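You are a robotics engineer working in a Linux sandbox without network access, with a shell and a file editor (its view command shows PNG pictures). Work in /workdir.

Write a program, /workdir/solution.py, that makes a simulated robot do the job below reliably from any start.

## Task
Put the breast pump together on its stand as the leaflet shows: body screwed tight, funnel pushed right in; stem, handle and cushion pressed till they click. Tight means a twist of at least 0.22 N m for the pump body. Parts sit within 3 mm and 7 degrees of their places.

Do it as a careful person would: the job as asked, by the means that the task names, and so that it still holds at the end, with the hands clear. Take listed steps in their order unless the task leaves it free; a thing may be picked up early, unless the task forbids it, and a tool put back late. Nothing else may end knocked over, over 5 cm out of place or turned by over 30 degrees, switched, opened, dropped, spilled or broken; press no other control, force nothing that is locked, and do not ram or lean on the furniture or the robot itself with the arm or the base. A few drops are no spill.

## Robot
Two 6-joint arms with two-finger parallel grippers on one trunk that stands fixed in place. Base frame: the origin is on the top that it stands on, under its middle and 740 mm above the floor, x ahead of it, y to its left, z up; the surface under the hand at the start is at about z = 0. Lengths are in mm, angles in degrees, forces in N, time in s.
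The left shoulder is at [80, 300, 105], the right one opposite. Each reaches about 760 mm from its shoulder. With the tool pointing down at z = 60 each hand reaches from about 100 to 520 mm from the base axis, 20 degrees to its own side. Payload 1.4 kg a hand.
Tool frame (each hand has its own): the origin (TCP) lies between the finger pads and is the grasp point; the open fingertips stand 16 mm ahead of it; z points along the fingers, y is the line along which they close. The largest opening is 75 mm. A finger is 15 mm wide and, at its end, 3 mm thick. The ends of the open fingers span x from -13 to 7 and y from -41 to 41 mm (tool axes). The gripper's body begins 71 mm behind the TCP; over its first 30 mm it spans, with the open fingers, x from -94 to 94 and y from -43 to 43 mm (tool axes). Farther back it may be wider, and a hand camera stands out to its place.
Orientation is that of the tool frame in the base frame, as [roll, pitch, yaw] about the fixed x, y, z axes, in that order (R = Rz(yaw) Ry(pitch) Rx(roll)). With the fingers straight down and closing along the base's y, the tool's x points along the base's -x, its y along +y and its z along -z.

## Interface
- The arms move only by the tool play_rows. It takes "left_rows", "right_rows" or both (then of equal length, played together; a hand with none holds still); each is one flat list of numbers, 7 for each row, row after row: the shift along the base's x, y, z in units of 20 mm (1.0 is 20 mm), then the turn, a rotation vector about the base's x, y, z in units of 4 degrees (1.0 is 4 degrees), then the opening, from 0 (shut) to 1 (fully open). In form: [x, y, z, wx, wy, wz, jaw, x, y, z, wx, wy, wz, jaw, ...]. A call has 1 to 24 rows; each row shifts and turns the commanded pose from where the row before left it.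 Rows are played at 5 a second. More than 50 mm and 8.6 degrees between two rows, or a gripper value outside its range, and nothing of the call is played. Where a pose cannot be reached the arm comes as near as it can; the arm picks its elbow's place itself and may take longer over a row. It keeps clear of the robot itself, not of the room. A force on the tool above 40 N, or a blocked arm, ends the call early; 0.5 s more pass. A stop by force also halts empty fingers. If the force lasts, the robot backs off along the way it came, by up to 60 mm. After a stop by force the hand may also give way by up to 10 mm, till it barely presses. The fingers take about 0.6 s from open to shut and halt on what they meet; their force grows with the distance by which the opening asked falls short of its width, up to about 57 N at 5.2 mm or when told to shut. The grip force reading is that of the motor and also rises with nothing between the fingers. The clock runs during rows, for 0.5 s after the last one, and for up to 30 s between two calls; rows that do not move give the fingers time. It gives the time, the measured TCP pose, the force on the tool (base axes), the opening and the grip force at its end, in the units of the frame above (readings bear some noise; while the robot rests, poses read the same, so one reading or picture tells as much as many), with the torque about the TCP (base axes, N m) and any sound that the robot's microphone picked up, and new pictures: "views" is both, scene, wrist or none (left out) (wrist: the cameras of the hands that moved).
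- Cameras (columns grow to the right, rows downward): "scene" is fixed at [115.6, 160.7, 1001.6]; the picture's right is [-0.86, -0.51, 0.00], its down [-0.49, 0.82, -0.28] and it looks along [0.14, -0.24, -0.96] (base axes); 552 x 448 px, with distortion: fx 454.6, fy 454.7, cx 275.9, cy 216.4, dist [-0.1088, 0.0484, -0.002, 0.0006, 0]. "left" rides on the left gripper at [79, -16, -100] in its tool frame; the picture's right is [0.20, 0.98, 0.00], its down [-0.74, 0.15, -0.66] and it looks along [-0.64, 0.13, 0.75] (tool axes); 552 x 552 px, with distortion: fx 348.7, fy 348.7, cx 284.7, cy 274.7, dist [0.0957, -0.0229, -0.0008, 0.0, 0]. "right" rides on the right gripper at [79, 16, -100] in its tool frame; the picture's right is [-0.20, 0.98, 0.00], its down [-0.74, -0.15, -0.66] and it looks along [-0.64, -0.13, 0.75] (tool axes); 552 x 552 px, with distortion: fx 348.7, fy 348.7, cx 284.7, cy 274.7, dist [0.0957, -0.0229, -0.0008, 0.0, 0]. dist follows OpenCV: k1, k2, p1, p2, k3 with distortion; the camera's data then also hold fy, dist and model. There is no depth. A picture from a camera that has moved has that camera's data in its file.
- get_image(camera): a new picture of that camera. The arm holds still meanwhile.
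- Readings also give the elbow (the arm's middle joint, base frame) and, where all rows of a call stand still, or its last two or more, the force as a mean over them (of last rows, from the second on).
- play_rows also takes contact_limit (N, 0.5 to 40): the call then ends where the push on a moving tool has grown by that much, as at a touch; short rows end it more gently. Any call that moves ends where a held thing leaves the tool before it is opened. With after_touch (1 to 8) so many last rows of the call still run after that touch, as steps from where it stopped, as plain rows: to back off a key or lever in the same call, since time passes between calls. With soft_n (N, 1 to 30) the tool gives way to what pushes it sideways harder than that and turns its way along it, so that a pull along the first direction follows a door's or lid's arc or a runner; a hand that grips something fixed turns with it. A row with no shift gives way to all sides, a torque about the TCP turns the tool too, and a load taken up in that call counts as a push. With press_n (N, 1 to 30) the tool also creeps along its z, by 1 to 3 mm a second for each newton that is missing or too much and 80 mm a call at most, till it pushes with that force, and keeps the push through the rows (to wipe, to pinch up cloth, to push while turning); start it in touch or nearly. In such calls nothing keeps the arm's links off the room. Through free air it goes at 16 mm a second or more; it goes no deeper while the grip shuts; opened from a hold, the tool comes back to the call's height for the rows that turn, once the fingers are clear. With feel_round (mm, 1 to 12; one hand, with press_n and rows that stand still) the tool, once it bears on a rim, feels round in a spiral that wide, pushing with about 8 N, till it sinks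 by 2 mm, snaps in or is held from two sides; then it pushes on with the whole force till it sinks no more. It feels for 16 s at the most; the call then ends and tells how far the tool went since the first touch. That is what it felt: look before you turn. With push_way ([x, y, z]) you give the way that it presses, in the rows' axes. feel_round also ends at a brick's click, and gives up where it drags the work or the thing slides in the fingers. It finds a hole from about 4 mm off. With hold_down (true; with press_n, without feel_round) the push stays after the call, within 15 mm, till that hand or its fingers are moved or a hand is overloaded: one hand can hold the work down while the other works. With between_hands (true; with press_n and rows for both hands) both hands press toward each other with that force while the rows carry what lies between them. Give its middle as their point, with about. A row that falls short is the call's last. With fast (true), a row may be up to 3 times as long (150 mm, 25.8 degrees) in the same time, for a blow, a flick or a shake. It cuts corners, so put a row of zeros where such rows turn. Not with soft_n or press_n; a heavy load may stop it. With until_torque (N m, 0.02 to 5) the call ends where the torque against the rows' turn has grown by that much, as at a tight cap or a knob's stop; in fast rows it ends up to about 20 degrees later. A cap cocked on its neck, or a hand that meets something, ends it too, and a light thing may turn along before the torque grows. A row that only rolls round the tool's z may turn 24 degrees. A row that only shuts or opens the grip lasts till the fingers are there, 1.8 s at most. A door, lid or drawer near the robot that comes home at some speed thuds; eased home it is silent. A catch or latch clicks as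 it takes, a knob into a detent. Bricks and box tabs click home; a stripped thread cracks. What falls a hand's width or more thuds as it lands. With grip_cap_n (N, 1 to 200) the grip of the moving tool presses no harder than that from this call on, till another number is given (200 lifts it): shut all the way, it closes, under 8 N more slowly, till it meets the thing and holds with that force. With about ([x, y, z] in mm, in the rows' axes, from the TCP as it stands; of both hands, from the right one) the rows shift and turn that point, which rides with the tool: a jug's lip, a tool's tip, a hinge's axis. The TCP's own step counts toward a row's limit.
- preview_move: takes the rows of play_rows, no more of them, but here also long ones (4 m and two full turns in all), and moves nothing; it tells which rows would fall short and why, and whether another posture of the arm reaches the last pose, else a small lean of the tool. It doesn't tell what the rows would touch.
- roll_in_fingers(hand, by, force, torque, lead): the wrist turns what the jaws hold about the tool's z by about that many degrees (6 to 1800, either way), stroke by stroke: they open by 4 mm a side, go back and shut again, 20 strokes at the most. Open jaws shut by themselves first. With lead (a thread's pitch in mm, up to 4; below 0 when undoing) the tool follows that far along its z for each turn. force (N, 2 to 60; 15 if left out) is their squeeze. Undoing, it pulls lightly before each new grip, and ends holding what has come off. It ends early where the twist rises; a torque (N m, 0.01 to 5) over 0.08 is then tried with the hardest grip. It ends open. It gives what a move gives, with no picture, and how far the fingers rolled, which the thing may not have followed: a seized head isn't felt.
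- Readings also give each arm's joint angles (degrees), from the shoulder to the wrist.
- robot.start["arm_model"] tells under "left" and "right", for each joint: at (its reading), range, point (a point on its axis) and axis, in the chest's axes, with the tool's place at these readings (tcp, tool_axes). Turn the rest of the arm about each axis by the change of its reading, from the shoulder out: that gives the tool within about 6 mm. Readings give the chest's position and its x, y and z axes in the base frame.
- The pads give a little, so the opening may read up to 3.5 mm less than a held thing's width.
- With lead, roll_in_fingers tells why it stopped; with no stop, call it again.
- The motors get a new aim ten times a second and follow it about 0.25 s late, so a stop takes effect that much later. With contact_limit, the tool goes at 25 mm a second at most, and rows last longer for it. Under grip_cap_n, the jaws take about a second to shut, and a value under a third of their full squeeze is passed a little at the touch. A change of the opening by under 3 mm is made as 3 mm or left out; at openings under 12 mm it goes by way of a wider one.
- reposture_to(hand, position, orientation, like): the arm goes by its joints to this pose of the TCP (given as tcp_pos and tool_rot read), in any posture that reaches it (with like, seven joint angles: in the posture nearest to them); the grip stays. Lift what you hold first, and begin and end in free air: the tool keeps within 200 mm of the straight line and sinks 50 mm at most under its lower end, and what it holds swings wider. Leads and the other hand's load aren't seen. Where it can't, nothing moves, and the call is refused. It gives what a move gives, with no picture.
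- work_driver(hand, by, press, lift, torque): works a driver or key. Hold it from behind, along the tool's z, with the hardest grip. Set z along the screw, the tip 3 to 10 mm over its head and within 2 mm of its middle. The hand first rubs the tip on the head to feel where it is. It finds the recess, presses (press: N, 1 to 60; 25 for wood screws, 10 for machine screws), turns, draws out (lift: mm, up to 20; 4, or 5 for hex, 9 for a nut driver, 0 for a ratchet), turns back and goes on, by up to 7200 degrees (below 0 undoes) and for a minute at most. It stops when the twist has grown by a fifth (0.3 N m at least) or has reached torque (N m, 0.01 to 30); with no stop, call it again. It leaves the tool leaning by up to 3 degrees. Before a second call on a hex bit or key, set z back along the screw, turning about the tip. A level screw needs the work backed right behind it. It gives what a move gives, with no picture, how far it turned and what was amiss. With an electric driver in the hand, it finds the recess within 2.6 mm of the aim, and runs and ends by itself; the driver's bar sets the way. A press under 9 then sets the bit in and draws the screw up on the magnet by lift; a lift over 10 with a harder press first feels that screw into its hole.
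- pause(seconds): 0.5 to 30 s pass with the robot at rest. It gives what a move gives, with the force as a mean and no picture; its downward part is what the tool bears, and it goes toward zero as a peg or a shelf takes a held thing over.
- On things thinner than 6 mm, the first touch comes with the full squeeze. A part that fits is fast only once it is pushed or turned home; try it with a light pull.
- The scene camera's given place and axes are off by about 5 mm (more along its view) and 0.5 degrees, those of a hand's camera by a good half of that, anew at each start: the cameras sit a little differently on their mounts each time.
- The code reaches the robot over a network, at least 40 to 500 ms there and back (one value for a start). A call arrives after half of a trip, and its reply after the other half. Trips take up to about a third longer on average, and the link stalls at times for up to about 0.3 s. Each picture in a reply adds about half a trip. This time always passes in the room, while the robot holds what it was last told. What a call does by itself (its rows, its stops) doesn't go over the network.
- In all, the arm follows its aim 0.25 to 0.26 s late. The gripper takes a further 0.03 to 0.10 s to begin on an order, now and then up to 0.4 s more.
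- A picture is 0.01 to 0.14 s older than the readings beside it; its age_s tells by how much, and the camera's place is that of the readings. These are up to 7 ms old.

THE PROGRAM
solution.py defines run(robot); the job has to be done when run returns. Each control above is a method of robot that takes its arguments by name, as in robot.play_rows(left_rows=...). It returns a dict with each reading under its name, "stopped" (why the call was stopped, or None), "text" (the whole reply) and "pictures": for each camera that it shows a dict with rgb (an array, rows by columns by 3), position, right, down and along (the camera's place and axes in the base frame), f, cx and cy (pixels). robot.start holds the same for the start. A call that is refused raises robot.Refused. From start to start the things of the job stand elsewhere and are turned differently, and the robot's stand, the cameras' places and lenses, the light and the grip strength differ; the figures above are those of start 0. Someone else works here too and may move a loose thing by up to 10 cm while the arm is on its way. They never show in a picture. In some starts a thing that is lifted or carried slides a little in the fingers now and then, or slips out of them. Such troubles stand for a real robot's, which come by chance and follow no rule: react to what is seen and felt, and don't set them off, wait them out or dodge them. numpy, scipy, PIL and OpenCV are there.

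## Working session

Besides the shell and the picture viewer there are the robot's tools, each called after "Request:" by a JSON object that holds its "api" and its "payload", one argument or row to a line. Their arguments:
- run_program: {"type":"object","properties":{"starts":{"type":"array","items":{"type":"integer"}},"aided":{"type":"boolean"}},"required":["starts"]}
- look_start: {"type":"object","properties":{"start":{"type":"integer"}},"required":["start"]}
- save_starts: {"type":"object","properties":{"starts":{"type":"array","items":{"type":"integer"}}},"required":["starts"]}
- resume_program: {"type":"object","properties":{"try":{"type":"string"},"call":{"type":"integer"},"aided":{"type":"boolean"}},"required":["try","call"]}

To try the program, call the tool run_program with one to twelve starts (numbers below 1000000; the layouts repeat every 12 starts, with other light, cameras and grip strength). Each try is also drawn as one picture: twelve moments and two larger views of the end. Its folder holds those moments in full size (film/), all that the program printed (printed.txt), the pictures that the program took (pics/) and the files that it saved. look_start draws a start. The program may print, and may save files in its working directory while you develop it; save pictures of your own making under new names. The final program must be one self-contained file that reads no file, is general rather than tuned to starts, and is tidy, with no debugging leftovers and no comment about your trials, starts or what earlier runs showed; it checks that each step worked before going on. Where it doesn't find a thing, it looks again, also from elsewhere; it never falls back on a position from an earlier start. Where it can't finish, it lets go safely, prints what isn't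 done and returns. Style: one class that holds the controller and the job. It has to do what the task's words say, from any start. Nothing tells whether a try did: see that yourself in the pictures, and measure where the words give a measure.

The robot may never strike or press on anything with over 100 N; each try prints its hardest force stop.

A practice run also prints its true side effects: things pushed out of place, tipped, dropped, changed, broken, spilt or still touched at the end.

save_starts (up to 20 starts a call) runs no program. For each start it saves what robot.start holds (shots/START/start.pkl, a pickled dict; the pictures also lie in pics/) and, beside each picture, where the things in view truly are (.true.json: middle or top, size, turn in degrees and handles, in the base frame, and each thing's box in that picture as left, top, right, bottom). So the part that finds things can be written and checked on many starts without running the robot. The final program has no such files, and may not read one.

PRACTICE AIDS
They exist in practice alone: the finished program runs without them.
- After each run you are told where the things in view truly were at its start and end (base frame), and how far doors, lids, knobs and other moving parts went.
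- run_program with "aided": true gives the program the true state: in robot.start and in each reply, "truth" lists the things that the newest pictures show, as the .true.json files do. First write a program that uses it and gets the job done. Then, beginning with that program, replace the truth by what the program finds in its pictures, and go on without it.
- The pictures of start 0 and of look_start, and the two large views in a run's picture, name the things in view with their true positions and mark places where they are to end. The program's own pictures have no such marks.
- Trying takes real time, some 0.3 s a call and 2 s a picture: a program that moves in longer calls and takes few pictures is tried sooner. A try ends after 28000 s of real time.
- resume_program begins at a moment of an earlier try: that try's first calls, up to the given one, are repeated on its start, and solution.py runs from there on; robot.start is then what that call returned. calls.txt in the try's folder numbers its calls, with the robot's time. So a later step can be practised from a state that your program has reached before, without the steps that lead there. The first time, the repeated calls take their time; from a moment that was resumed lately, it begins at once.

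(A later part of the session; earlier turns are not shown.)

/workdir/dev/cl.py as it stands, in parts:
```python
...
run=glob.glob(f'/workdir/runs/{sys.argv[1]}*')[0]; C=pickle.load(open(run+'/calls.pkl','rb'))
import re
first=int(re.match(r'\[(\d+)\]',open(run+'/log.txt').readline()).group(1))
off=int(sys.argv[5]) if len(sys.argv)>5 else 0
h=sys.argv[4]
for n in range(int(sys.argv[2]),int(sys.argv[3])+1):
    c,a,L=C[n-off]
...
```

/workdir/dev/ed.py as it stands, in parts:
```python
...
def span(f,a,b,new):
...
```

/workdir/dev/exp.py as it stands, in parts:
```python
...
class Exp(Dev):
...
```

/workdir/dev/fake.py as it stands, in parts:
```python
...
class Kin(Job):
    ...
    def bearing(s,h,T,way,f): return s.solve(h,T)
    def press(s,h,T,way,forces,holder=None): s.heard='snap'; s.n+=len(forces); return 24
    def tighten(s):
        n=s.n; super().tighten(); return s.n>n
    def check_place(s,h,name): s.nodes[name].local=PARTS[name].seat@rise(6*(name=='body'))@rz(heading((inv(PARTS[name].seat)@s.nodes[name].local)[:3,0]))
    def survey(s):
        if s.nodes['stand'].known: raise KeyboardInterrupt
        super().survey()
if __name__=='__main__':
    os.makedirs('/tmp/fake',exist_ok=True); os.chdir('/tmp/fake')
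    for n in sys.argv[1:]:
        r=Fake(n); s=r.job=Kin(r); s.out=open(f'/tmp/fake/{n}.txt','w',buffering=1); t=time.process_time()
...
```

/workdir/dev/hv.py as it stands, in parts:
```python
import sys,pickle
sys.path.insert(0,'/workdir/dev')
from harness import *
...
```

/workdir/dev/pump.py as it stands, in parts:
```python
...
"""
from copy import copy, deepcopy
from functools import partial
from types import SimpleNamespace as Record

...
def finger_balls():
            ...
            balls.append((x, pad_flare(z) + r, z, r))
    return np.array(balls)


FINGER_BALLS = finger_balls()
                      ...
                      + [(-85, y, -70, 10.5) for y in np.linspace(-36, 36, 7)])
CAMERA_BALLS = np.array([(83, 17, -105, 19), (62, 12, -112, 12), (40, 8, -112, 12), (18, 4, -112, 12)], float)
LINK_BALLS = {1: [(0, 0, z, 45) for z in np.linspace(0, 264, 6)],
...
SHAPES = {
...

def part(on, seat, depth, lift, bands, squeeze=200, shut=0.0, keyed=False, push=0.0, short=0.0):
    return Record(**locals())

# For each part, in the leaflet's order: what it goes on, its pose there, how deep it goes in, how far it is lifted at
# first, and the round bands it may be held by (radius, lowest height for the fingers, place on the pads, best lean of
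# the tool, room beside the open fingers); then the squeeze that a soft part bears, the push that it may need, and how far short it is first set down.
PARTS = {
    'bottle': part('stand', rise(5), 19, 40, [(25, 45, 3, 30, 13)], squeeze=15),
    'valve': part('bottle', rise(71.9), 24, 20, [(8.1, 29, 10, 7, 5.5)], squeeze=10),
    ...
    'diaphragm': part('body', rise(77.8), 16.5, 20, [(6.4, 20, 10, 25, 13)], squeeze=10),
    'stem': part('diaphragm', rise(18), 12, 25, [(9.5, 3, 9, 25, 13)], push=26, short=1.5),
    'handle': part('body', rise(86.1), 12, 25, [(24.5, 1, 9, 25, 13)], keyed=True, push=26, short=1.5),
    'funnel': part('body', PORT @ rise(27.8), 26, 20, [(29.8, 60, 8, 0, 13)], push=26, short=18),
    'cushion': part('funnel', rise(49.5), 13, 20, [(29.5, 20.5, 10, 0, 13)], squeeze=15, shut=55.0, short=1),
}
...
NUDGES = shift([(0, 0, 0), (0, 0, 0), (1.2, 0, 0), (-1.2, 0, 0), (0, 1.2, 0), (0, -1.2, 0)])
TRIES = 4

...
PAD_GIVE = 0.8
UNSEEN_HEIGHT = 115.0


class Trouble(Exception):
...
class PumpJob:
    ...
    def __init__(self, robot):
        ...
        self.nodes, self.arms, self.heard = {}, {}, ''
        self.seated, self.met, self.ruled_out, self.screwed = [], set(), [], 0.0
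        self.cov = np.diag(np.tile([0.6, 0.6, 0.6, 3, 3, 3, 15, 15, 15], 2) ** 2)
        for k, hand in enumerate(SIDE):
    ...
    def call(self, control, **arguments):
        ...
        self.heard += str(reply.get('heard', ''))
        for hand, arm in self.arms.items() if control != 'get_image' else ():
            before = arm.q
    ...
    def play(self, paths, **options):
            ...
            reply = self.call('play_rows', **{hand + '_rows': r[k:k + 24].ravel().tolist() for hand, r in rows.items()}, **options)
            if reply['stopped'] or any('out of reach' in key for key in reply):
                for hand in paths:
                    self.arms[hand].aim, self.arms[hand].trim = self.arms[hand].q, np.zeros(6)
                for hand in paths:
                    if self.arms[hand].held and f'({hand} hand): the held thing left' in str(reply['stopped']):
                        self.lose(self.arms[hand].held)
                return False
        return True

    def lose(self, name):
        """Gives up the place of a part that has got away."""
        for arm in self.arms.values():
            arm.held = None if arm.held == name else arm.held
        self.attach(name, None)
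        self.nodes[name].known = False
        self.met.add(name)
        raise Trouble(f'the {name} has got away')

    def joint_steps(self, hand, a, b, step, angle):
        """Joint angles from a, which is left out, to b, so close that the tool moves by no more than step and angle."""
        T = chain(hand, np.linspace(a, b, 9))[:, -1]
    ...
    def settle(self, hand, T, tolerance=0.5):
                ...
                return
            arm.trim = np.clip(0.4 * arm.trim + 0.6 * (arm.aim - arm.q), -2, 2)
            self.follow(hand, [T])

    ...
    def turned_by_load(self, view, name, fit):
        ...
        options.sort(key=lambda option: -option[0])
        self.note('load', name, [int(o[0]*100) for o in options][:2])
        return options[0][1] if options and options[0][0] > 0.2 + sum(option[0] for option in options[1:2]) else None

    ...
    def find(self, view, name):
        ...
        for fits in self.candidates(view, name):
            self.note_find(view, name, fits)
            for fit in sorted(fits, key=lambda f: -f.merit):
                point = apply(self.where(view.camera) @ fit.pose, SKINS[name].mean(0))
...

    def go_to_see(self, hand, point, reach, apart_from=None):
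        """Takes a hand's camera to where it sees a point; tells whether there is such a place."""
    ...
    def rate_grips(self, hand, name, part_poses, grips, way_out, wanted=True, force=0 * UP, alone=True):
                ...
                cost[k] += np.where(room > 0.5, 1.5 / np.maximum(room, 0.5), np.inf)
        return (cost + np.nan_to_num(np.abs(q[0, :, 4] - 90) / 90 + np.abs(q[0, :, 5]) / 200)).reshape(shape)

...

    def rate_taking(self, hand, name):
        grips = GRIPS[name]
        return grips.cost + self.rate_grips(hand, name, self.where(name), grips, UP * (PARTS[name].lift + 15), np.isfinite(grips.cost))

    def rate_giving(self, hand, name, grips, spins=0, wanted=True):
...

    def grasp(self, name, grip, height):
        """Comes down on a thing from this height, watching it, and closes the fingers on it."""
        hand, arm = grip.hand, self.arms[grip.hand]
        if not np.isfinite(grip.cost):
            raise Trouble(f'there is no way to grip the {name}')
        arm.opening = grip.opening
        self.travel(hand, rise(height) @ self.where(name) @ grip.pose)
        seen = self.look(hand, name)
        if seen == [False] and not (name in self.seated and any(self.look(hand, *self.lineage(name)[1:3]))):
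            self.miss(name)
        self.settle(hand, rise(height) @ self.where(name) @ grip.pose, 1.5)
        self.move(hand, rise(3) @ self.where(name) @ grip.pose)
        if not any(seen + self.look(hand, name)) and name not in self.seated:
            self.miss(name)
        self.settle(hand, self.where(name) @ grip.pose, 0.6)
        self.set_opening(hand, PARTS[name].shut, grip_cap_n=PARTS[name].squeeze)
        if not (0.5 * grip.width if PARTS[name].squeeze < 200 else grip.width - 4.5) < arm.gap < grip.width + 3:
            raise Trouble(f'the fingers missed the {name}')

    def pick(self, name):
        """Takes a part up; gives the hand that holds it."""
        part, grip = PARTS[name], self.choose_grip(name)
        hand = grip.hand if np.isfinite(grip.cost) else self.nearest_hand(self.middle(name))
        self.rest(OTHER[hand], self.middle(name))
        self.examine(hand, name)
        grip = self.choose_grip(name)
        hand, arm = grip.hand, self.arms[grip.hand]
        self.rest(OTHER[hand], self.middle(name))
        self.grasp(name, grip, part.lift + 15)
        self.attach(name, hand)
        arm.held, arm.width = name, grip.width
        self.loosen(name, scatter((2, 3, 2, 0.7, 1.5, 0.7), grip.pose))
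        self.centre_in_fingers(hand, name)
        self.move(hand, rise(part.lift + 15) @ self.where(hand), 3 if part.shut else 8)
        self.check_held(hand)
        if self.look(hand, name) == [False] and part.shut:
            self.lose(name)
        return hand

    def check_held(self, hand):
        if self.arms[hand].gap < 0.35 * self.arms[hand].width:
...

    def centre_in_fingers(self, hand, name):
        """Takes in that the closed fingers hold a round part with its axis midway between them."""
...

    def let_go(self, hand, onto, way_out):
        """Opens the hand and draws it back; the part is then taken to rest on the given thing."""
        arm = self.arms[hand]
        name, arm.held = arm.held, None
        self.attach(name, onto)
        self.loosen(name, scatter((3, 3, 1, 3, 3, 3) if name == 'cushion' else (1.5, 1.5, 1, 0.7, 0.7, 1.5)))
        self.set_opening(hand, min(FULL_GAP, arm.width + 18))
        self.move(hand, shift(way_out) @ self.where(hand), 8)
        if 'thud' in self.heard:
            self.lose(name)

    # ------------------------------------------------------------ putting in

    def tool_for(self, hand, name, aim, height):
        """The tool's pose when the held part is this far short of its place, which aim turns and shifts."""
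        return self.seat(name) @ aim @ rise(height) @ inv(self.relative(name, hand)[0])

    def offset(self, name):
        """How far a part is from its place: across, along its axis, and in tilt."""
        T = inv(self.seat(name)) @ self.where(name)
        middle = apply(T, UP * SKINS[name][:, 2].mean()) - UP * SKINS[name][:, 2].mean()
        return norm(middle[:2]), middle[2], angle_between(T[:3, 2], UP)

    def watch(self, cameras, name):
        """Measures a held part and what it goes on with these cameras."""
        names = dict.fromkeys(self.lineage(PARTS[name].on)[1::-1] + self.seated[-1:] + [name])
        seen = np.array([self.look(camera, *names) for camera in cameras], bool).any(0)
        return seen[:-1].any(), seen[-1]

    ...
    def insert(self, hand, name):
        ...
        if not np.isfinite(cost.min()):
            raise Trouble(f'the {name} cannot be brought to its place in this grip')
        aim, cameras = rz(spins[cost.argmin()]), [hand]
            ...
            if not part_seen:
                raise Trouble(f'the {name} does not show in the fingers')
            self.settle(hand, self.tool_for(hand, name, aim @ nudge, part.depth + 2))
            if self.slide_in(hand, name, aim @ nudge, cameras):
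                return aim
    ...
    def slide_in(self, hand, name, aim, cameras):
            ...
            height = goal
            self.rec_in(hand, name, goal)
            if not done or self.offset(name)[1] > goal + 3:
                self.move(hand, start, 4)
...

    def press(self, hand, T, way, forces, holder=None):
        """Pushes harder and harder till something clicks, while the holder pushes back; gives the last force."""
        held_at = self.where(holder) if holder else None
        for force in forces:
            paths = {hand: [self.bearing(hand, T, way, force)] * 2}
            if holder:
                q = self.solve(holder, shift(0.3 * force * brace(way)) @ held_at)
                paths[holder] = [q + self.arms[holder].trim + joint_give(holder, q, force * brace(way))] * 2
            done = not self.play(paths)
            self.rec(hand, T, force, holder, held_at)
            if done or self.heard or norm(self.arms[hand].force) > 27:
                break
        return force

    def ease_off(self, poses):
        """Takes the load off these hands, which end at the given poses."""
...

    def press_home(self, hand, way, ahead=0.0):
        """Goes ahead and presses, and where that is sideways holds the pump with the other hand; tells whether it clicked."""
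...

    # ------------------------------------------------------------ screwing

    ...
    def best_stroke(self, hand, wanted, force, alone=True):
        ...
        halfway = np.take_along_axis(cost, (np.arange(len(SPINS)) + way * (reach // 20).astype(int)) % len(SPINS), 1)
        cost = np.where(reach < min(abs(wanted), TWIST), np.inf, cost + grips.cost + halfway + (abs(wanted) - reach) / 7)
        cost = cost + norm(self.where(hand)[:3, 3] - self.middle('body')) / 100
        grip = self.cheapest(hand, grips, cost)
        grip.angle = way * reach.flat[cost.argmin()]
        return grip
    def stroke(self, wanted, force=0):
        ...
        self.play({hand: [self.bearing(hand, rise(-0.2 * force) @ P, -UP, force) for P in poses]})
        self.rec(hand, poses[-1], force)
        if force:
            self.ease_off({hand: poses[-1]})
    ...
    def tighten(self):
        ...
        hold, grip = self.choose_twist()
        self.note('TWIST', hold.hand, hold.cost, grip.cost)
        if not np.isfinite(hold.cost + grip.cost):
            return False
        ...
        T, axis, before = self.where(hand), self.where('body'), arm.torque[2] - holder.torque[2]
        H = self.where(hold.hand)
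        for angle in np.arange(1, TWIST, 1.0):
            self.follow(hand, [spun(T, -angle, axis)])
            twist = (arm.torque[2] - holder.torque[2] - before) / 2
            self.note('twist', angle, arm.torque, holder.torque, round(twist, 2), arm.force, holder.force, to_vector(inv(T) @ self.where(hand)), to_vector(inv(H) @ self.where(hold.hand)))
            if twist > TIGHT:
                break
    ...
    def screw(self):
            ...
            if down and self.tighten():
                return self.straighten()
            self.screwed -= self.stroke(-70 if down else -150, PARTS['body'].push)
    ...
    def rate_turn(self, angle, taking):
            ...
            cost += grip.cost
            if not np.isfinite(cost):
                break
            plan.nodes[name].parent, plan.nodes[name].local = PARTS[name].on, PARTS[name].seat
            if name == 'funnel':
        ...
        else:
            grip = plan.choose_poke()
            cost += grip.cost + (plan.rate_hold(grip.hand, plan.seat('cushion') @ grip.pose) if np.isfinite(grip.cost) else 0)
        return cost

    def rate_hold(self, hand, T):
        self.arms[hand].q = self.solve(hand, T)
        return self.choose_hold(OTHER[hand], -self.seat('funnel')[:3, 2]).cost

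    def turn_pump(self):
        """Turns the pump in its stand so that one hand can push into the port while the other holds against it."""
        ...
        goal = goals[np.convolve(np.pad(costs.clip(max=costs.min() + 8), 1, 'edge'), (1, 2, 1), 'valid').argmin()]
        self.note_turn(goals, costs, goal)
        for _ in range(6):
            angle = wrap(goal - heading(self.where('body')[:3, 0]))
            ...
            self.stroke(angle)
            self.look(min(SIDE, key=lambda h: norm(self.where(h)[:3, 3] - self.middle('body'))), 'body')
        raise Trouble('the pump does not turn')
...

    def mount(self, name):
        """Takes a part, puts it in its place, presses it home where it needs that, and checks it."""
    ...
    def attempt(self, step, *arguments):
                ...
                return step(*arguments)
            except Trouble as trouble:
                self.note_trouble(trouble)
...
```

```bash
cd /workdir; cat > /tmp/t.py <<'E'
import pickle,re,glob,numpy as np
np.set_printoptions(precision=1,suppress=True,linewidth=200)
for run in sorted(glob.glob('runs/039_*')):
    L=open(run+'/log.txt').read(); C=pickle.load(open(run+'/calls.pkl','rb'))
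    skip={int(n)+d for n in re.findall(r'\[(\d+)\] (?:F\d+ |twist)',L) for d in (-1,0,1,2)}
    F=[];big=[]
    for n,(c,a,R) in enumerate(C):
        if c!='play_rows' or n in skip: continue
        for h in('left','right'):
            if h+'_rows' in a and len(a[h+'_rows'])==14:
                f=np.linalg.norm(R[h+'_ft_force']); F.append(f)
                if f>9: big.append((n,round(f)))
    print(run[-2:],len(F),np.percentile(F,[50,90,99,100]),big)
E
python3 /tmp/t.py
```

```text
44 29 [2.6 3.8 5.8 6.4] []
45 72 [2.5 3.8 7.7 7.9] []
46 124 [2.6 4.1 6.6 8.4] []
47 106 [ 2.6  6.8 21.6 21.7] [(317, 10), (366, 12), (459, 16), (460, 19), (461, 21), (462, 22), (463, 22), (464, 22), (465, 21)]
48 111 [2.4 5.1 8.7 8.9] []
49 81 [2.2 4.6 7.3 9.5] [(133, 10)]
50 93 [2.2 4.3 6.2 8.3] []
51 125 [1.9 3.4 4.4 5.4] []
52 132 [2.2 3.4 6.4 9.3] [(458, 9)]
53 79 [ 4.2  9.4 10.9 11.1] [(155, 10), (156, 11), (157, 10), (195, 9), (196, 9), (200, 11), (201, 10), (203, 10), (205, 10), (206, 9), (212, 9), (218, 11), (221, 9)]
54 122 [2.2 4.4 5.3 7.3] []
55 102 [2.1 4.1 8.3 8.5] []
```

```bash
cd /workdir; cp -r src /tmp/src_040; cat > /tmp/e.py <<'E'
import sys; sys.path.insert(0,'dev'); from ed import *
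a='/workdir/src/a_geometry.py'
sub(a,'''from copy import copy, deepcopy
from functools import partial
''','''import re
from contextlib import suppress
from copy import copy, deepcopy
from functools import partial
''')
sub(a,'''    return np.array(balls)

''','''    heel = [(-52, 11, -38, 9), (-62, 11, -47, 10), (-74, 11, -55, 10.5), (-87, 11, -60, 10), (0, 20, -57, 8)]
    return np.array(balls + heel)

''')
sub(a,"[(83, 17, -105, 19), (62, 12, -112, 12), (40, 8, -112, 12), (18, 4, -112, 12)]","[(83, 17, -105, 21), (60, 12, -113, 12), (38, 8, -116, 12), (14, 4, -118, 13)]")

sub(c,"def part(on, seat, depth, lift, bands, squeeze=200, shut=0.0, keyed=False, push=0.0, short=0.0):","def part(on, seat, depth, lift, bands, squeeze=200, shut=0.0, keyed=False, snaps=False, push=0.0, short=0.0):")
span(c,"# For each part, in the leaflet's","PARTS = {",'''# For each part, in the leaflet's order: what it goes on, its pose there, how deep it goes in, how far it is lifted at
# first, and the round bands it may be held by (radius, lowest height for the fingers, place on the pads, best lean of
# the tool, room beside the open fingers). A soft part bears only so much squeeze, or the fingers shut only so far on it.
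# A part is first set down short of its place, and then may need a push.
''')
sub(c,"[(9.5, 3, 9, 25, 13)], push=26","[(9.5, 3, 9, 25, 13)], snaps=True, push=26")
sub(c,"keyed=True, push=26","keyed=True, snaps=True, push=26")
sub(c,"squeeze=15, shut=55.0, short=1)","squeeze=7, shut=52.0, snaps=True, short=1)")
sub(c,"TRIES = 4","TRIES = 5")

sub(e,"UNSEEN_HEIGHT = 115.0\n","UNSEEN_HEIGHT = 115.0\nBLOCKING_FORCE = 15.0\n")
sub(e,'''        self.seated, self.met, self.ruled_out, self.screwed = [], set(), [], 0.0
''','''        self.seated, self.clicked, self.screwed = [], set(), 0.0
        self.met, self.ruled_out, self.shunned = set(), [], []
''')
span(e,"            if reply['stopped'] or any('out of reach'","    def lose(self, name):",'''            if reply['stopped'] or any('out of reach' in key for key in reply):
                for hand in paths:
                    self.arms[hand].aim = self.arms[hand].q
                slip = re.search(r'row (\\d+).*held thing left', str(reply['stopped']))
                if slip:
                    # A soft part that gives in the grip is reported in the same way as one that is lost.
                    for hand in paths:
                        self.check_held(hand)
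                    return self.play({hand: q[min(k + int(slip[1]), len(q) - 1):] for hand, q in ways.items()}, **options)
                for hand in paths:
                    self.arms[hand].trim = np.zeros(6)
                return False
        return True

    def check_held(self, hand):
        arm = self.arms[hand]
        if arm.held and arm.gap < 0.35 * arm.width:
            self.lose(arm.held)

''')
sub(e,'''                return
            arm.trim = np.clip''','''                return
            if norm(miss[3:]) > 2.5 and norm(arm.force) > BLOCKING_FORCE:
                self.shunned.append(T)
                raise Trouble(f'the {hand} hand has met something')
            arm.trim = np.clip''')
sub(f,"        self.note('load', name, [int(o[0]*100) for o in options][:2])\n","")
sub(f,"            self.note_find(view, name, fits)\n","")

sub(g,'''        return (cost + np.nan_to_num(''','''        for T in self.shunned:
            alike = angle_between(tools[:, :3, :3].swapaxes(1, 2), T[:3, :3].T).max(1) < 25
            cost += 4 * (alike & (norm(tools[:, :3, 3] - T[:3, 3], axis=1) < 30))
        return (cost + np.nan_to_num(''')
sub(g,'''    def rate_taking(self, hand, name):
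        grips = GRIPS[name]
        return grips.cost + self.rate_grips(hand, name, self.where(name), grips, UP * (PARTS[name].lift + 15), np.isfinite(grips.cost))
''','''    def way_off(self, name):
        """The direction in which a part comes away from where it is."""
        return self.seat(name)[:3, 2] if name == 'funnel' and self.nodes[name].parent == 'body' else UP

    def rate_taking(self, hand, name):
        grips, way_out = GRIPS[name], self.way_off(name) * (PARTS[name].lift + 15)
        return grips.cost + self.rate_grips(hand, name, self.where(name), grips, way_out, np.isfinite(grips.cost))
''')
span(g,"    def grasp(self, name, grip, height):","    def centre_in_fingers",'''    def grasp(self, name, grip, height):
        """Comes down on a thing from this height, watching it, and closes the fingers on it."""
        hand, arm, part = grip.hand, self.arms[grip.hand], PARTS[name]
        if not np.isfinite(grip.cost):
            raise Trouble(f'there is no way to grip the {name}')

        def tool(above):
            return shift(above * self.way_off(name)) @ self.where(name) @ grip.pose

        arm.opening = grip.opening
        self.travel(hand, tool(height))
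        seen = self.look(hand, name)
        if seen == [False] and not (name in self.seated and any(self.look(hand, *self.lineage(name)[1:3]))):
            self.miss(name)
        self.settle(hand, tool(height), 1.5)
        self.move(hand, tool(3))
        if not any(seen + self.look(hand, name)) and name not in self.seated:
            self.miss(name)
        self.settle(hand, tool(0), 0.6)
        self.set_opening(hand, part.shut, grip_cap_n=part.squeeze)
        if not (0.5 * grip.width if part.squeeze < 200 else grip.width - 4.5) < arm.gap < grip.width + 3:
            self.shunned.append(tool(0))
            self.unsettle(name)
            raise Trouble(f'the fingers missed the {name}')

    def pick(self, name):
        """Takes a part up; gives the hand that holds it."""
        part, grip = PARTS[name], self.choose_grip(name)
        hand = grip.hand if np.isfinite(grip.cost) else self.nearest_hand(self.middle(name))
        self.rest(OTHER[hand], self.middle(name))
        self.examine(hand, name)
        grip, way = self.choose_grip(name), self.way_off(name)
        hand, arm = grip.hand, self.arms[grip.hand]
        self.rest(OTHER[hand], self.middle(name))
        self.grasp(name, grip, part.lift + 15)
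        arm.held, arm.width, arm.source = name, grip.width, (self.nodes[name].parent, self.nodes[name].local, way)
        self.attach(name, hand)
        self.loosen(name, scatter((2, 3, 2, 0.7, 1.5, 0.7), grip.pose))
        self.centre_in_fingers(hand, name)
        self.move(hand, shift(way * (part.lift + 15)) @ self.where(hand), 3 if part.shut else 8)
        self.check_held(hand)
        if self.look(hand, name) == [False]:
            self.feel_for(hand)
        return hand

    def feel_for(self, hand):
        """Finds out by a squeeze whether a part that does not show is still between the fingers."""
        name = self.arms[hand].held
        self.set_opening(hand, 0)
        self.check_held(hand)
        self.set_opening(hand, PARTS[name].shut)
        self.unsettle(name)

''')
span(g,"    def let_go(self, hand, onto, way_out):","    # ------------------------------------------------------------ putting in",'''    def let_go(self, hand, onto, way_out):
        """Opens the hand and draws it back; the part is then taken to rest on the given thing."""
        arm = self.arms[hand]
        name, arm.held = arm.held, None
        self.attach(name, onto)
        self.loosen(name, scatter((3, 3, 1, 3, 3, 3) if PARTS[name].shut else (1.5, 1.5, 1, 0.7, 0.7, 1.5)))
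        self.set_opening(hand, min(FULL_GAP, arm.width + 18))
        self.move(hand, shift(way_out) @ self.where(hand), 8)
        if 'thud' in self.heard:
            self.lose(name)

    def put_back(self, hand):
        """Sets a held part down where it was taken from."""
        name, (parent, local, way) = self.arms[hand].held, self.arms[hand].source

        def tool(above):
            return shift(above * way) @ self.where(parent) @ local @ inv(self.relative(name, hand)[0])

        self.rest(OTHER[hand], tool(0)[:3, 3])
        self.travel(hand, tool(PARTS[name].lift + 15))
        self.look(hand, *filter(None, (parent, name)))
        self.settle(hand, tool(PARTS[name].lift))
        self.move(hand, tool(1), 3)
        self.heard = ''
        self.let_go(hand, parent, way * (PARTS[name].lift + 15))
        self.met.add(name)

''')
sub(g,'''            raise Trouble(f'the {name} cannot be brought''','''            self.put_back(hand)
            raise Trouble(f'the {name} cannot be brought''')
sub(g,'''                raise Trouble(f'the {name} does not show in the fingers')''','''                self.feel_for(hand)
                raise Trouble(f'the {name} does not show in the fingers')''')
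sub(g,"            self.rec_in(hand, name, goal)\n","")
span(g,"    def press(self, hand, T, way, forces, holder=None):","    def ease_off",'''    def press(self, hand, T, way, forces, holder=None):
        """Pushes harder and harder, while the holder pushes back, till something is heard or gives way."""
        held_at = self.where(holder) if holder else None
        for force in forces:
            paths = {hand: [self.bearing(hand, T, way, force)] * 2}
            if holder:
                q = self.solve(holder, shift(0.3 * force * brace(way)) @ held_at)
                paths[holder] = [q + self.arms[holder].trim + joint_give(holder, q, force * brace(way))] * 2
            if not self.play(paths) or self.heard or (self.where(hand) - T)[:3, 3] @ way > 16:
                break

''')
span(g,"    def press_home(self, hand, way, ahead=0.0):","    # ------------------------------------------------------------ screwing",'''    def press_home(self, hand, name, ahead):
        """Goes ahead and presses a part into its place; where that is sideways, the other hand holds the pump first."""
        way = -self.seat(name)[:3, 2]
        holder = OTHER[hand] if way[2] > -0.9 else None
        if holder:
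            self.grasp('handle', self.choose_hold(holder, way), 30)
        if ahead > 1:
            self.move(hand, shift(ahead * way) @ self.where(hand), 2)
        poses = {h: self.where(h) for h in (hand, holder) if h}
        self.press(hand, poses[hand], way, [force for force in FORCES if PARTS[name].snaps or force <= PARTS[name].push], holder)
        self.ease_off(poses)
        self.jostle()
        if 'snap' in self.heard:
            self.clicked.add(name)

    def draw_back(self, hand, way, opening=FULL_GAP):
        self.set_opening(hand, opening, grip_cap_n=200)
        self.move(hand, shift(way) @ self.where(hand))

    def rate_hold(self, hand, T):
        """The cost of the other hand's hold while this one pushes into the port at T."""
        plan = self.imagined()
        plan.arms[hand].q = self.solve(hand, T)
        return plan.choose_hold(OTHER[hand], -self.seat('funnel')[:3, 2]).cost

    def choose_poke(self):
        seat, options = self.seat('cushion'), []
        for hand in SIDE:
            cost = POKE.cost + self.rate_grips(hand, 'cushion', seat, POKE, 25 * seat[:3, 2], force=-26 * seat[:3, 2])
            options.append(self.cheapest(hand, POKE, cost))
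            if np.isfinite(cost.min()):
                options[-1].cost += self.rate_hold(hand, seat @ options[-1].pose)
        return min(options, key=lambda option: option.cost)

    def poke(self, name):
        """Presses the cushion home with the fingertips inside it."""
        axis, grip = self.seat(name)[:3, 2], self.choose_poke()
        if not np.isfinite(grip.cost):
            raise Trouble(f'the {name} cannot be pressed')
        hand = grip.hand
        if self.nearest_tool(self.middle(name)) != hand:
            self.rest(OTHER[hand])
        self.heard = ''
        self.set_opening(hand, grip.opening, grip_cap_n=200)
        self.travel(hand, self.seat(name) @ rise(25) @ grip.pose)
        self.look(hand, PARTS[name].on, name)
        self.settle(hand, self.seat(name) @ rise(18) @ grip.pose, 0.8)
        self.press_home(hand, name, 13)
        self.draw_back(hand, 32 * axis, grip.opening - 8)
        self.draw_back(OTHER[hand], 30 * UP)
        self.nodes[name].local = PARTS[name].seat
        if 'thud' in self.heard:
            self.lose(name)

''')
sub(g,'''    def go_to_see(self, hand''','''    def nearest_tool(self, point):
        return min(SIDE, key=lambda hand: norm(self.where(hand)[:3, 3] - point))

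    def go_to_see(self, hand''')
sub(g,'''        cost = np.where(reach < min(abs(wanted), TWIST), np.inf, cost + grips.cost + halfway + (abs(wanted) - reach) / 7)
        cost = cost + norm(self.where(hand)[:3, 3] - self.middle('body')) / 100
        grip = self.cheapest(hand, grips, cost)
''','''        cost += grips.cost + halfway + (abs(wanted) - reach) / 7 + norm(self.where(hand)[:3, 3] - self.middle('body')) / 100
        cost[reach < min(abs(wanted), TWIST)] = np.inf
        grip = self.cheapest(hand, grips, cost)
''')
sub(g,"        self.rec(hand, poses[-1], force)\n","")
sub(g,"        self.note('TWIST', hold.hand, hold.cost, grip.cost)\n","")
sub(g,"        H = self.where(hold.hand)\n","")
span(g,"            self.note('twist'","            if twist > TIGHT:","")
sub(g,'''        else:
            grip = plan.choose_poke()
            cost += grip.cost + (plan.rate_hold(grip.hand, plan.seat('cushion') @ grip.pose) if np.isfinite(grip.cost) else 0)
        return cost

    def rate_hold(self, hand, T):
        self.arms[hand].q = self.solve(hand, T)
        return self.choose_hold(OTHER[hand], -self.seat('funnel')[:3, 2]).cost
''','''        return cost + plan.choose_poke().cost
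''')
sub(g,'''            if not np.isfinite(cost):
                break
''','''            if not np.isfinite(cost):
                return cost
''')
sub(g,"        self.note_turn(goals, costs, goal)\n","")
sub(g,"self.look(min(SIDE, key=lambda h: norm(self.where(h)[:3, 3] - self.middle('body'))), 'body')","self.look(self.nearest_tool(self.middle('body')), 'body')")
span(g,"    def mount(self, name):",None,'''    def put_in(self, name):
        """Takes a part, puts it in its place, presses it home if its grip allows that, and lets go."""
        part = PARTS[name]
        hand = self.nodes[name].parent if self.nodes[name].parent in SIDE else self.pick(name)
        self.heard = ''
        self.insert(hand, name)
        if part.push > 10:
            self.press_home(hand, name, part.short - 1.5)
        self.let_go(hand, part.on, self.seat(name)[:3, 2] * (part.lift + 10))
        if self.arms[OTHER[hand]].opening == 0:
            self.draw_back(OTHER[hand], 30 * UP)
        if 'snap' in self.heard:
            self.clicked.add(name)

    def is_home(self, name):
        """Tells whether a part shows in its place and has clicked if it should; looks from elsewhere in case of doubt."""
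        node, part, hand = self.nodes[name], PARTS[name], self.nearest_tool(self.middle(name))
        seat, slack = part.seat @ rise(part.short * (name == 'body')), 4 if part.snaps else 2 if part.push else 0
        self.loosen(name, scatter((1.5, 1.5, 0, 0.7, 0.7, 1.5)))
        sightings = []
        for look in (partial(self.look, hand), partial(self.inspect, hand), partial(self.inspect, OTHER[hand])):
            sightings.append(look(part.on, name)[1])
            across, along, tilt = self.offset(name)
            there = sightings[-1] and across < 3.5 + slack and along < 3 + slack + norm(seat - part.seat) and tilt < 7 + slack
            if there:
                break
            self.unsettle(name)
        if False in sightings and not any(sightings):
            self.clicked.discard(name)
            self.lose(name)
        home = name in self.clicked if part.snaps else there
        if home:
            self.observe(name, part.on, seat @ rz(heading((inv(seat) @ node.local)[:3, 0])), np.diag([1, 1, 0, 3, 3, 2]))
        return home

    def mount(self, name):
        """Gets a part home; one that an earlier attempt has left at its place is looked at first."""
        there = self.nodes[name].parent == PARTS[name].on
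        if not (there and self.is_home(name)):
            if not (there and name == 'cushion'):
                self.put_in(name)
            if name == 'cushion' and name not in self.clicked:
                self.poke(name)
            if not self.is_home(name):
                raise Trouble(f'the {name} is not home')
        self.seated.append(name)

    def withdraw(self):
        """Frees the hands of all but a part that is well held, draws them back from what is near, and folds the arms up."""
        for hand, arm in self.arms.items():
            if not arm.held and arm.gap > arm.opening + 2:
                self.set_opening(hand, FULL_GAP, grip_cap_n=200)
            T = self.where(hand)
            ways = shift(35 * unit(np.r_[UP - np.multiply.outer((0, 1, 3), T[:3, 2]), [-T[:3, 2]]])) @ T
            ways = ways[leeway(self.solve(hand, ways)) > 1]
            if len(ways) and self.clearance(hand, arm.q[None], laden=True)[0] < 15:
                self.move(hand, ways[self.clearance(hand, self.solve(hand, ways), laden=True).argmax()], 6)
        for hand in sorted(SIDE, key=lambda h: bool(self.arms[h].held)):
            with suppress(Trouble):
                self.rest(hand)

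    def attempt(self, step, *arguments):
        """Does a step, starting it over where it goes wrong."""
        for failures in range(TRIES):
            try:
                if failures:
                    self.withdraw()
                self.glance()
                return step(*arguments)
            except Trouble:
                if failures == TRIES - 1:
                    raise

    def run(self):
        steps = [(f'{name} in place', self.mount, name) for name in PARTS] + [('pump upright', self.straighten)]
        steps[3:3] = [('body tight', self.screw), ('port turned to the hands', self.turn_pump)]
        try:
            for hand in SIDE:
                self.calibrate_mount(hand, self.robot.start['pictures'][hand])
            while steps:
                self.attempt(*steps[0][1:])
                steps.pop(0)
        except (Trouble, self.robot.Refused) as trouble:
            print(f'Stopped, since {trouble}. Not done:', ', '.join(step[0] for step in steps))
        for hand in SIDE:
            with suppress(Trouble, self.robot.Refused):
                self.withdraw()
                if self.arms[hand].held:
                    self.put_back(hand)
                    self.rest(hand)


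def run(robot):
    PumpJob(robot).run()
''')
E
python3 /tmp/e.py && sh dev/build.sh
cat > dev/job.py <<'E'
from harness import *
def caller(k=2): return sys._getframe(k)
CUR=[]
def _tinit(t,msg):
    Exception.__init__(t,msg)
    if CUR: CUR[0].say('TROUBLE',msg,[(f.name,f.lineno) for f in traceback.extract_stack() if f.filename.endswith('pump.py')][2:]); print('trouble:',msg)
Trouble.__init__=_tinit
class Job(Dev):
    def __init__(s,*a):
        s.clicked=set(); s.shunned=[]; super().__init__(*a); CUR[:]=[s]
    def play(s,paths,**o):
        r=super().play(paths,**o); f=caller(); v=f.f_locals
        if f.f_code.co_name=='press':
            h,T,holder=v['hand'],v['T'],v['holder']; a=s.arms[h]
            s.say(f"F{v['force']}",a.force,'off',(s.where(h)-T)[:3,3],'gap',a.gap,*(['| H',s.arms[holder].force,(s.where(holder)-v['held_at'])[:3,3]] if holder else []))
        return r
    def end_stroke(s,hand,T):
        v=caller().f_locals; r=super().end_stroke(hand,T)
        s.say('STROKE',hand,round(r),*([f"twist {v['twist']:.2f} at",v['angle']] if 'twist' in v else [])); return r
    def offset(s,name):
        r=super().offset(name); f=caller(); v=f.f_locals
        if f.f_code.co_name=='slide_in': s.say('in',name,v['goal'],np.array(r),'F',s.arms[v['hand']].force,'gap',s.arms[v['hand']].gap)
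        if f.f_code.co_name in('is_home','straighten','check_pump'): s.say('PLACE',name,v.get('sightings',''),np.array(r),s.tr(name))
        return r
    def attempt(s,step,*a):
        super().attempt(step,*a); label=' '.join([step.__name__,*a]); s.show(); s.done=getattr(s,'done',[])+[label]; s.ck(label)
    def show(s,*names):
        if 'truth' not in s.robot.start: return
        s.call('get_image',camera='scene')
        s.say('   TRUE',*[f"{n} {t['centre']} t{t['tilt']} y{t['yaw']:.0f} |" for n in names or ['stand']+s.seated for t in [truth_of(s.last,n)] if t])
    def grasp(s,name,grip,height):
        s.say('GRASP',name,grip.hand,f'cost {grip.cost:.1f} lean {angle_between(grip.pose[:3,2],-UP):.0f}',getattr(grip,'angle',''))
        try: super().grasp(name,grip,height)
        finally: s.say('   gap',s.arms[grip.hand].gap)
    def candidates(s,view,name):
        for fits in super().candidates(view,name):
            t=truth_of(s.last,name); cam=s.where(view.camera); m=np.array([f.merit for f in fits])
            if len(fits) and not t: s.say('  find',view.camera[:5],name,f'unlisted {m.max():.2f}')
            elif len(fits):
                e=np.array([norm(apply(cam@f.pose,MID[name])[:2]-t['centre'][:2]) for f in fits]); ok=e<(60 if name in('leaflet',*TRAYS) else 40)
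                s.say('  find',view.camera[:5],name,f"{m[ok].max(initial=0):.2f}/{m[~ok].max(initial=0):.2f}")
            yield fits
    def accept(s,view,name,fit):
        super().accept(view,name,fit)
        if fit.merit>0 and not getattr(s,'plan',0): s.say('FOUND',name,view.camera[:5],f'{fit.merit:.2f}',s.where(name)[:3,3],s.tr(name))
    def imagined(s):
        p=super().imagined(); p.plan=1; return p
    def search(s,view):
        super().search(view); im=view.rgb.copy()
        for k in s.things():
            for p in outline(view,SHAPES[k],s.relative(k,view.camera)[0],s.cover(view,k)).pixels.round().astype(int): im[p[1],p[0]]=(255,0,0)
        cv2.imwrite(f'fits/{s.n:03d}_search.png',im[...,::-1])
def go(robot,ck=None,f=None,cls=Job):
    s=cls(robot,ck)
    try: f(s) if f else s.run()
    except (Exception,KeyboardInterrupt) as e: s.say(traceback.format_exc()); print('EXC',repr(e))
    s.dump()
E
python3 - <<'E'
import sys; sys.path.insert(0,'/workdir/dev'); from ed import *
k='/workdir/dev/fake.py'
span(k,"    def press(s,h","if __name__",'''    def press(s,h,T,way,forces,holder=None): s.heard='snap'; s.n+=len(forces)
    def tighten(s):
        n=s.n; super().tighten(); return s.n>n
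    def is_home(s,name):
        s.nodes[name].local=PARTS[name].seat@rise(6*(name=='body'))@rz(heading((inv(PARTS[name].seat)@s.nodes[name].local)[:3,0])); return True
    def examine(s,h,name): s.go_to_see(h,s.middle(name),200)
    def show(s): pass
    def glance(s):
        if not s.nodes['stand'].known: s.seed()
''')
E
python3 dev/hv.py >/dev/null; python3 -c "
import pickle,json,glob
for n in range(12):
    th=set()
    for c in('left','right','scene'): th|={t['name'] for t in json.load(open(f'/workdir/shots/{n}/pics/000_{c}.true.json'))['things']}
    print(n,len(th),end='; ')"
```

```text
0 15; 1 15; 2 15; 3 15; 4 15; 5 15; 6 15; 7 15; 8 15; 9 15; 10 15; 11 15; 
```

View /workdir/pics/m.png

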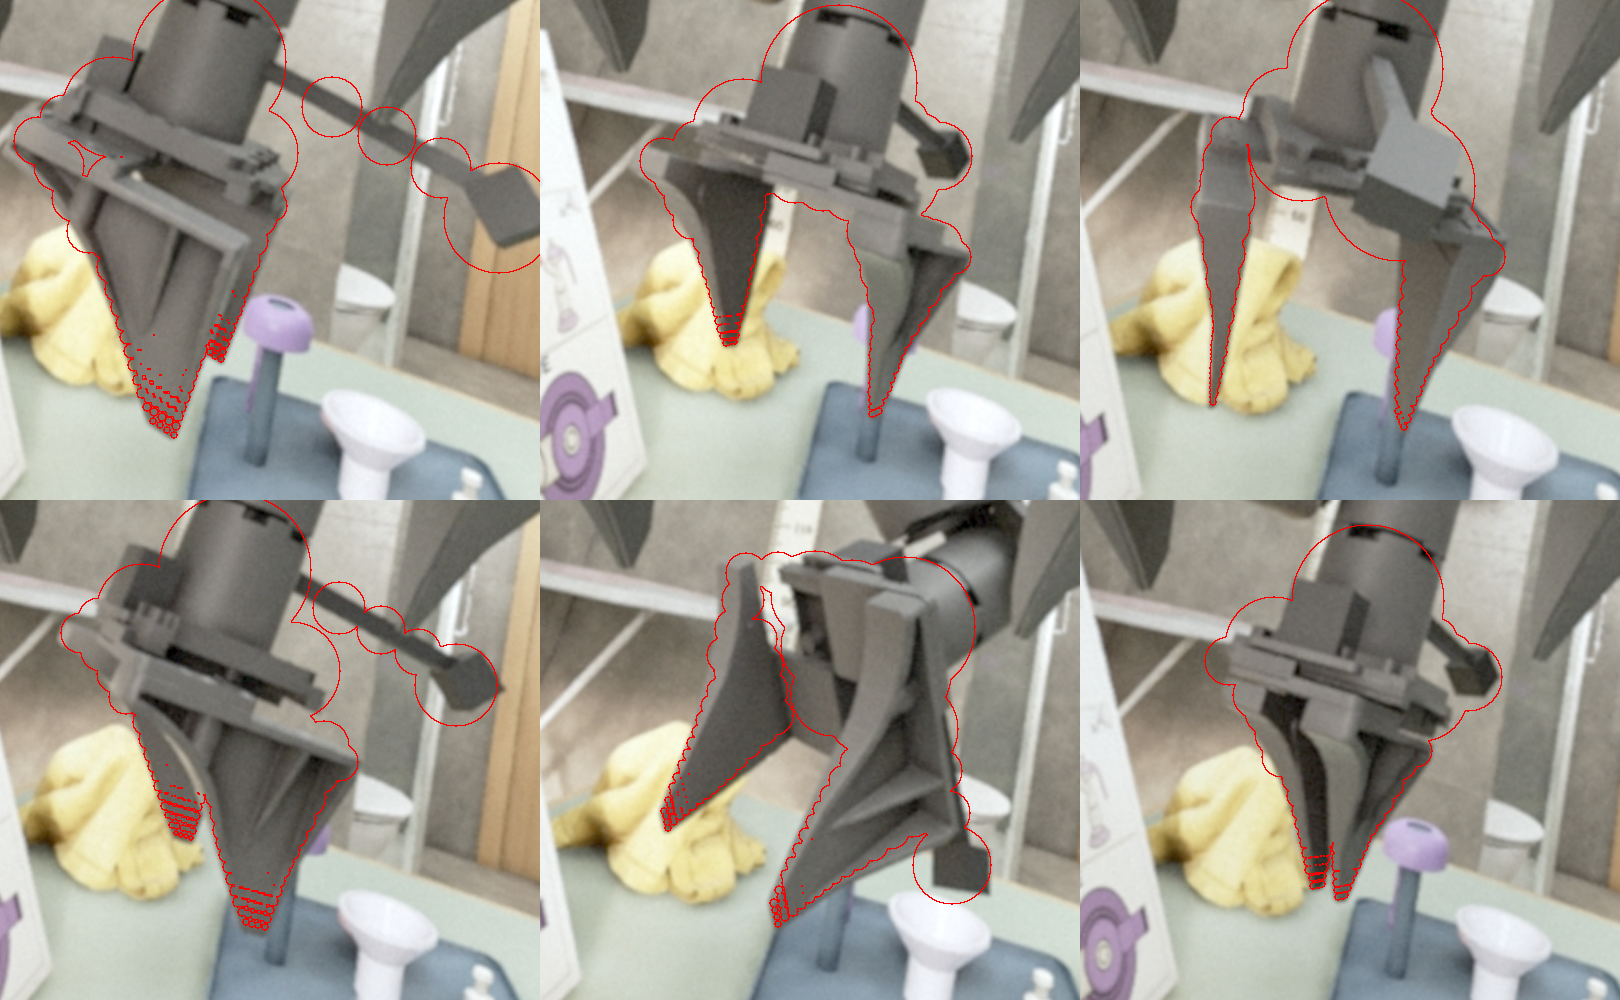

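```bash
cd /workdir; (python3 dev/fake.py 0 1 2 3 4 5 > /tmp/f1.txt 2>&1 &) ; python3 dev/fake.py 6 7 8 9 10 11 > /tmp/f2.txt 2>&1; sleep 20; cat /tmp/f1.txt /tmp/f2.txt | cut -c1-200; for n in 0 1 2 3 4 5 6 7 8 9 10 11; do echo $n $(grep -v "GRASP body" /tmp/fake/$n.txt | sed -E 's/GRASP (...)[a-z]* (.)[a-z]* cost/\1 \2/; s/lean //' | tr '\n' '|' | cut -c1-330); done
```

```text
0 calls 420 pics 101 rows 1869 cpu 16 ['straighten']
1 calls 422 pics 101 rows 1911 cpu 15 ['straighten']
2 calls 436 pics 103 rows 1948 cpu 17 ['straighten']
3 calls 425 pics 101 rows 1979 cpu 14 ['straighten']
4 calls 438 pics 103 rows 1997 cpu 17 ['straighten']
5 calls 425 pics 101 rows 1954 cpu 17 ['straighten']
6 calls 445 pics 104 rows 2095 cpu 16 ['straighten']
7 calls 441 pics 103 rows 1991 cpu 14 ['straighten']
8 calls 423 pics 101 rows 1954 cpu 16 ['straighten']
9 calls 424 pics 101 rows 1915 cpu 17 ['straighten']
10 calls 425 pics 101 rows 1925 cpu 15 ['straighten']
11 calls 419 pics 98 rows 1918 cpu 18 ['straighten']
0 bot l 0.7 28 |val l 1.3 28 |bot l 1.2 70 |dia r 0.8 28 |ste r 1.2 28 |han r 2.1 35 |fun r 1.0 7 |han l 1.3 56 |cus r 1.1 0 |han l 1.3 56 |
1 bot l 0.6 28 |val l 1.0 21 |bot l 1.3 60 |dia l 0.8 35 |ste r 1.2 28 |han r 1.5 28 |fun r 0.8 0 |han l 1.5 56 |cus r 0.8 0 |han l 1.5 56 |
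2 bot l 0.5 28 |val l 0.9 21 |bot r 1.3 60 |dia r 0.8 28 |ste r 1.5 28 |han r 1.7 28 |fun r 0.8 0 |han l 1.5 56 |cus r 0.9 0 |han l 1.5 56 |
3 bot r 0.4 35 |val r 0.8 14 |bot l 1.2 60 |dia r 0.9 28 |ste r 1.5 28 |han r 1.5 28 |fun r 1.1 0 |han l 0.8 56 |cus r 1.1 0 |han l 0.8 56 |
4 bot l 0.4 28 |val l 0.9 7 |bot r 1.4 60 |dia l 0.8 28 |ste l 1.1 28 |han r 3.4 49 |fun r 0.5 7 |han l 2.0 49 |cus r 0.6 7 |han l 2.0 49 |
5 bot r 0.6 42 |val r 0.9 21 |bot r 1.3 60 |dia r 0.8 28 |ste r 1.2 28 |han r 1.6 28 |fun r 0.8 7 |han l 1.5 56 |cus r 0.9 0 |han l 1.5 56 |
6 bot l 0.4 28 |val l 0.9 7 |bot r 1.5 60 |dia l 0.9 28 |ste l 1.2 28 |han l 0.5 28 |fun l 2.0 21 |han r 1.0 63 |cus l 2.1 21 |han r 1.0 63 |
7 bot l 0.4 28 |val l 0.9 7 |bot r 1.4 60 |dia l 0.8 28 |ste l 1.2 28 |han r 4.0 56 |fun r 0.5 0 |han l 2.2 49 |cus r 0.7 7 |han l 2.2 49 |
8 bot l 0.6 28 |val l 0.9 14 |bot r 1.2 60 |dia r 0.8 28 |ste r 1.1 28 |han r 1.7 28 |fun r 0.9 0 |han l 1.3 56 |cus r 0.9 0 |han l 1.3 56 |
9 bot l 0.6 28 |val l 1.1 21 |bot l 1.3 60 |dia l 0.9 35 |ste l 1.3 35 |han r 1.8 28 |fun r 0.8 0 |han l 1.3 56 |cus r 1.0 0 |han l 1.3 56 |
10 bot l 0.4 28 |val l 0.8 14 |bot r 1.9 74 |dia l 0.8 28 |ste l 1.1 28 |han l 3.4 49 |fun r 0.5 7 |han l 3.0 56 |cus r 0.6 7 |han l 3.0 56 |
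11 bot l 0.4 28 |val l 0.8 14 |bot r 1.1 74 |dia l 0.7 28 |ste l 1.1 28 |han l 4.2 56 |fun r 0.7 7 |han l 2.4 49 |cus r 0.8 0 |han l 2.4 49 |
```

```bash
cd /workdir; cat > dev/res.sh <<'E'
# res.sh RUN CK step...   writes a stub that goes on from a checkpoint
R=$1; K=$2; shift; shift
cat > /workdir/solution.py <<X
import sys; sys.path.insert(0,'/workdir/dev')
from job import *
def f(s):
    for n in '$*'.split():
        s.attempt(s.mount,n) if n in PARTS else s.attempt(getattr(s,n))
    s.withdraw()
def run(robot): go(robot, ck='/workdir/runs/$R/ck$K.pkl', f=f)
X
E
sh dev/res.sh 039_start47 397 funnel cushion straighten; cat solution.py
```

```text
import sys; sys.path.insert(0,'/workdir/dev')
from job import *
def f(s):
    for n in 'funnel cushion straighten'.split():
        s.attempt(s.mount,n) if n in PARTS else s.attempt(getattr(s,n))
    s.withdraw()
def run(robot): go(robot, ck='/workdir/runs/039_start47/ck397.pkl', f=f)
```

Request:
{"api": "resume_program", "payload": {
  "try": "039_start47",
  "call": 397,
  "aided": true
}}

```text
start 47: the program ran to its end; ended at 1006 s after 135 calls; force stops 0; side effects: none; picture: runs/043_start47/film.png
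truly, at the start (base frame, mm): pump stand middle [415.0, 212.0, 12.0], turned 157.0 degrees; milk collecting bottle middle [405.0, 380.0, 52.0], turned -90.0 degrees; duckbill valve middle [299.0, 247.0, 19.0], turned -48.0 degrees; pump diaphragm middle [218.0, -12.0, 15.0], turned -143.0 degrees; pump funnel middle [359.0, -121.0, 39.0], turned -82.0 degrees; pump body middle [395.0, 485.0, 51.0], turned -90.0 degrees; pull stem middle [291.0, -188.0, 21.0], turned -82.0 degrees; pump handle middle [431.0, -184.0, 56.0], turned -82.0 degrees; funnel cushion middle [360.0, -224.0, 19.0], turned -82.0 degrees; blue drying tray middle [361.0, -173.0, 53.0], turned -82.0 degrees; grey drying tray middle [350.0, 440.0, 16.0], turned -90.0 degrees; yellow whale t-shirt middle [604.0, -247.0, 33.0], its own corners (two of the hem, then the upper outer ends) [[692.0, -212.0, 13.0], [610.0, -207.0, 2.0], [527.0, -179.0, 4.0], [639.0, -339.0, 1.0]], the middle of its top edge [523.0, -285.0, 6.0], 21% lying open; breast pump leaflet middle [622.0, 123.0, 133.0], turned -94.0 degrees; folded blue t-shirt middle [594.0, 544.0, 30.0], turned 91.0 degrees; folded grey t-shirt middle [598.0, 551.0, 10.0], turned 89.0 degrees
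truly, at the end (base frame, mm): pump stand middle [415.0, 215.0, 12.0], turned 157.0 degrees; milk collecting bottle middle [416.0, 216.0, 53.0], turned 179.0 degrees; pump funnel middle [397.0, 166.0, 164.0], turned -36.0 degrees; pump body middle [412.0, 206.0, 136.0], turned 70.0 degrees; pull stem middle [415.0, 215.0, 202.0], turned -31.0 degrees; pump handle middle [423.0, 236.0, 145.0], turned 71.0 degrees; funnel cushion middle [389.0, 143.0, 180.0], turned -23.0 degrees; grey drying tray middle [350.0, 440.0, 16.0], turned -90.0 degrees; blue drying tray middle [361.0, -175.0, 53.0], turned -82.0 degrees; yellow whale t-shirt middle [604.0, -247.0, 33.0], its own corners (two of the hem, then the upper outer ends) [[692.0, -212.0, 13.0], [610.0, -207.0, 2.0], [527.0, -179.0, 4.0], [639.0, -339.0, 1.0]], the middle of its top edge [523.0, -285.0, 6.0], 21% lying open
trouble: the cushion has got away
```

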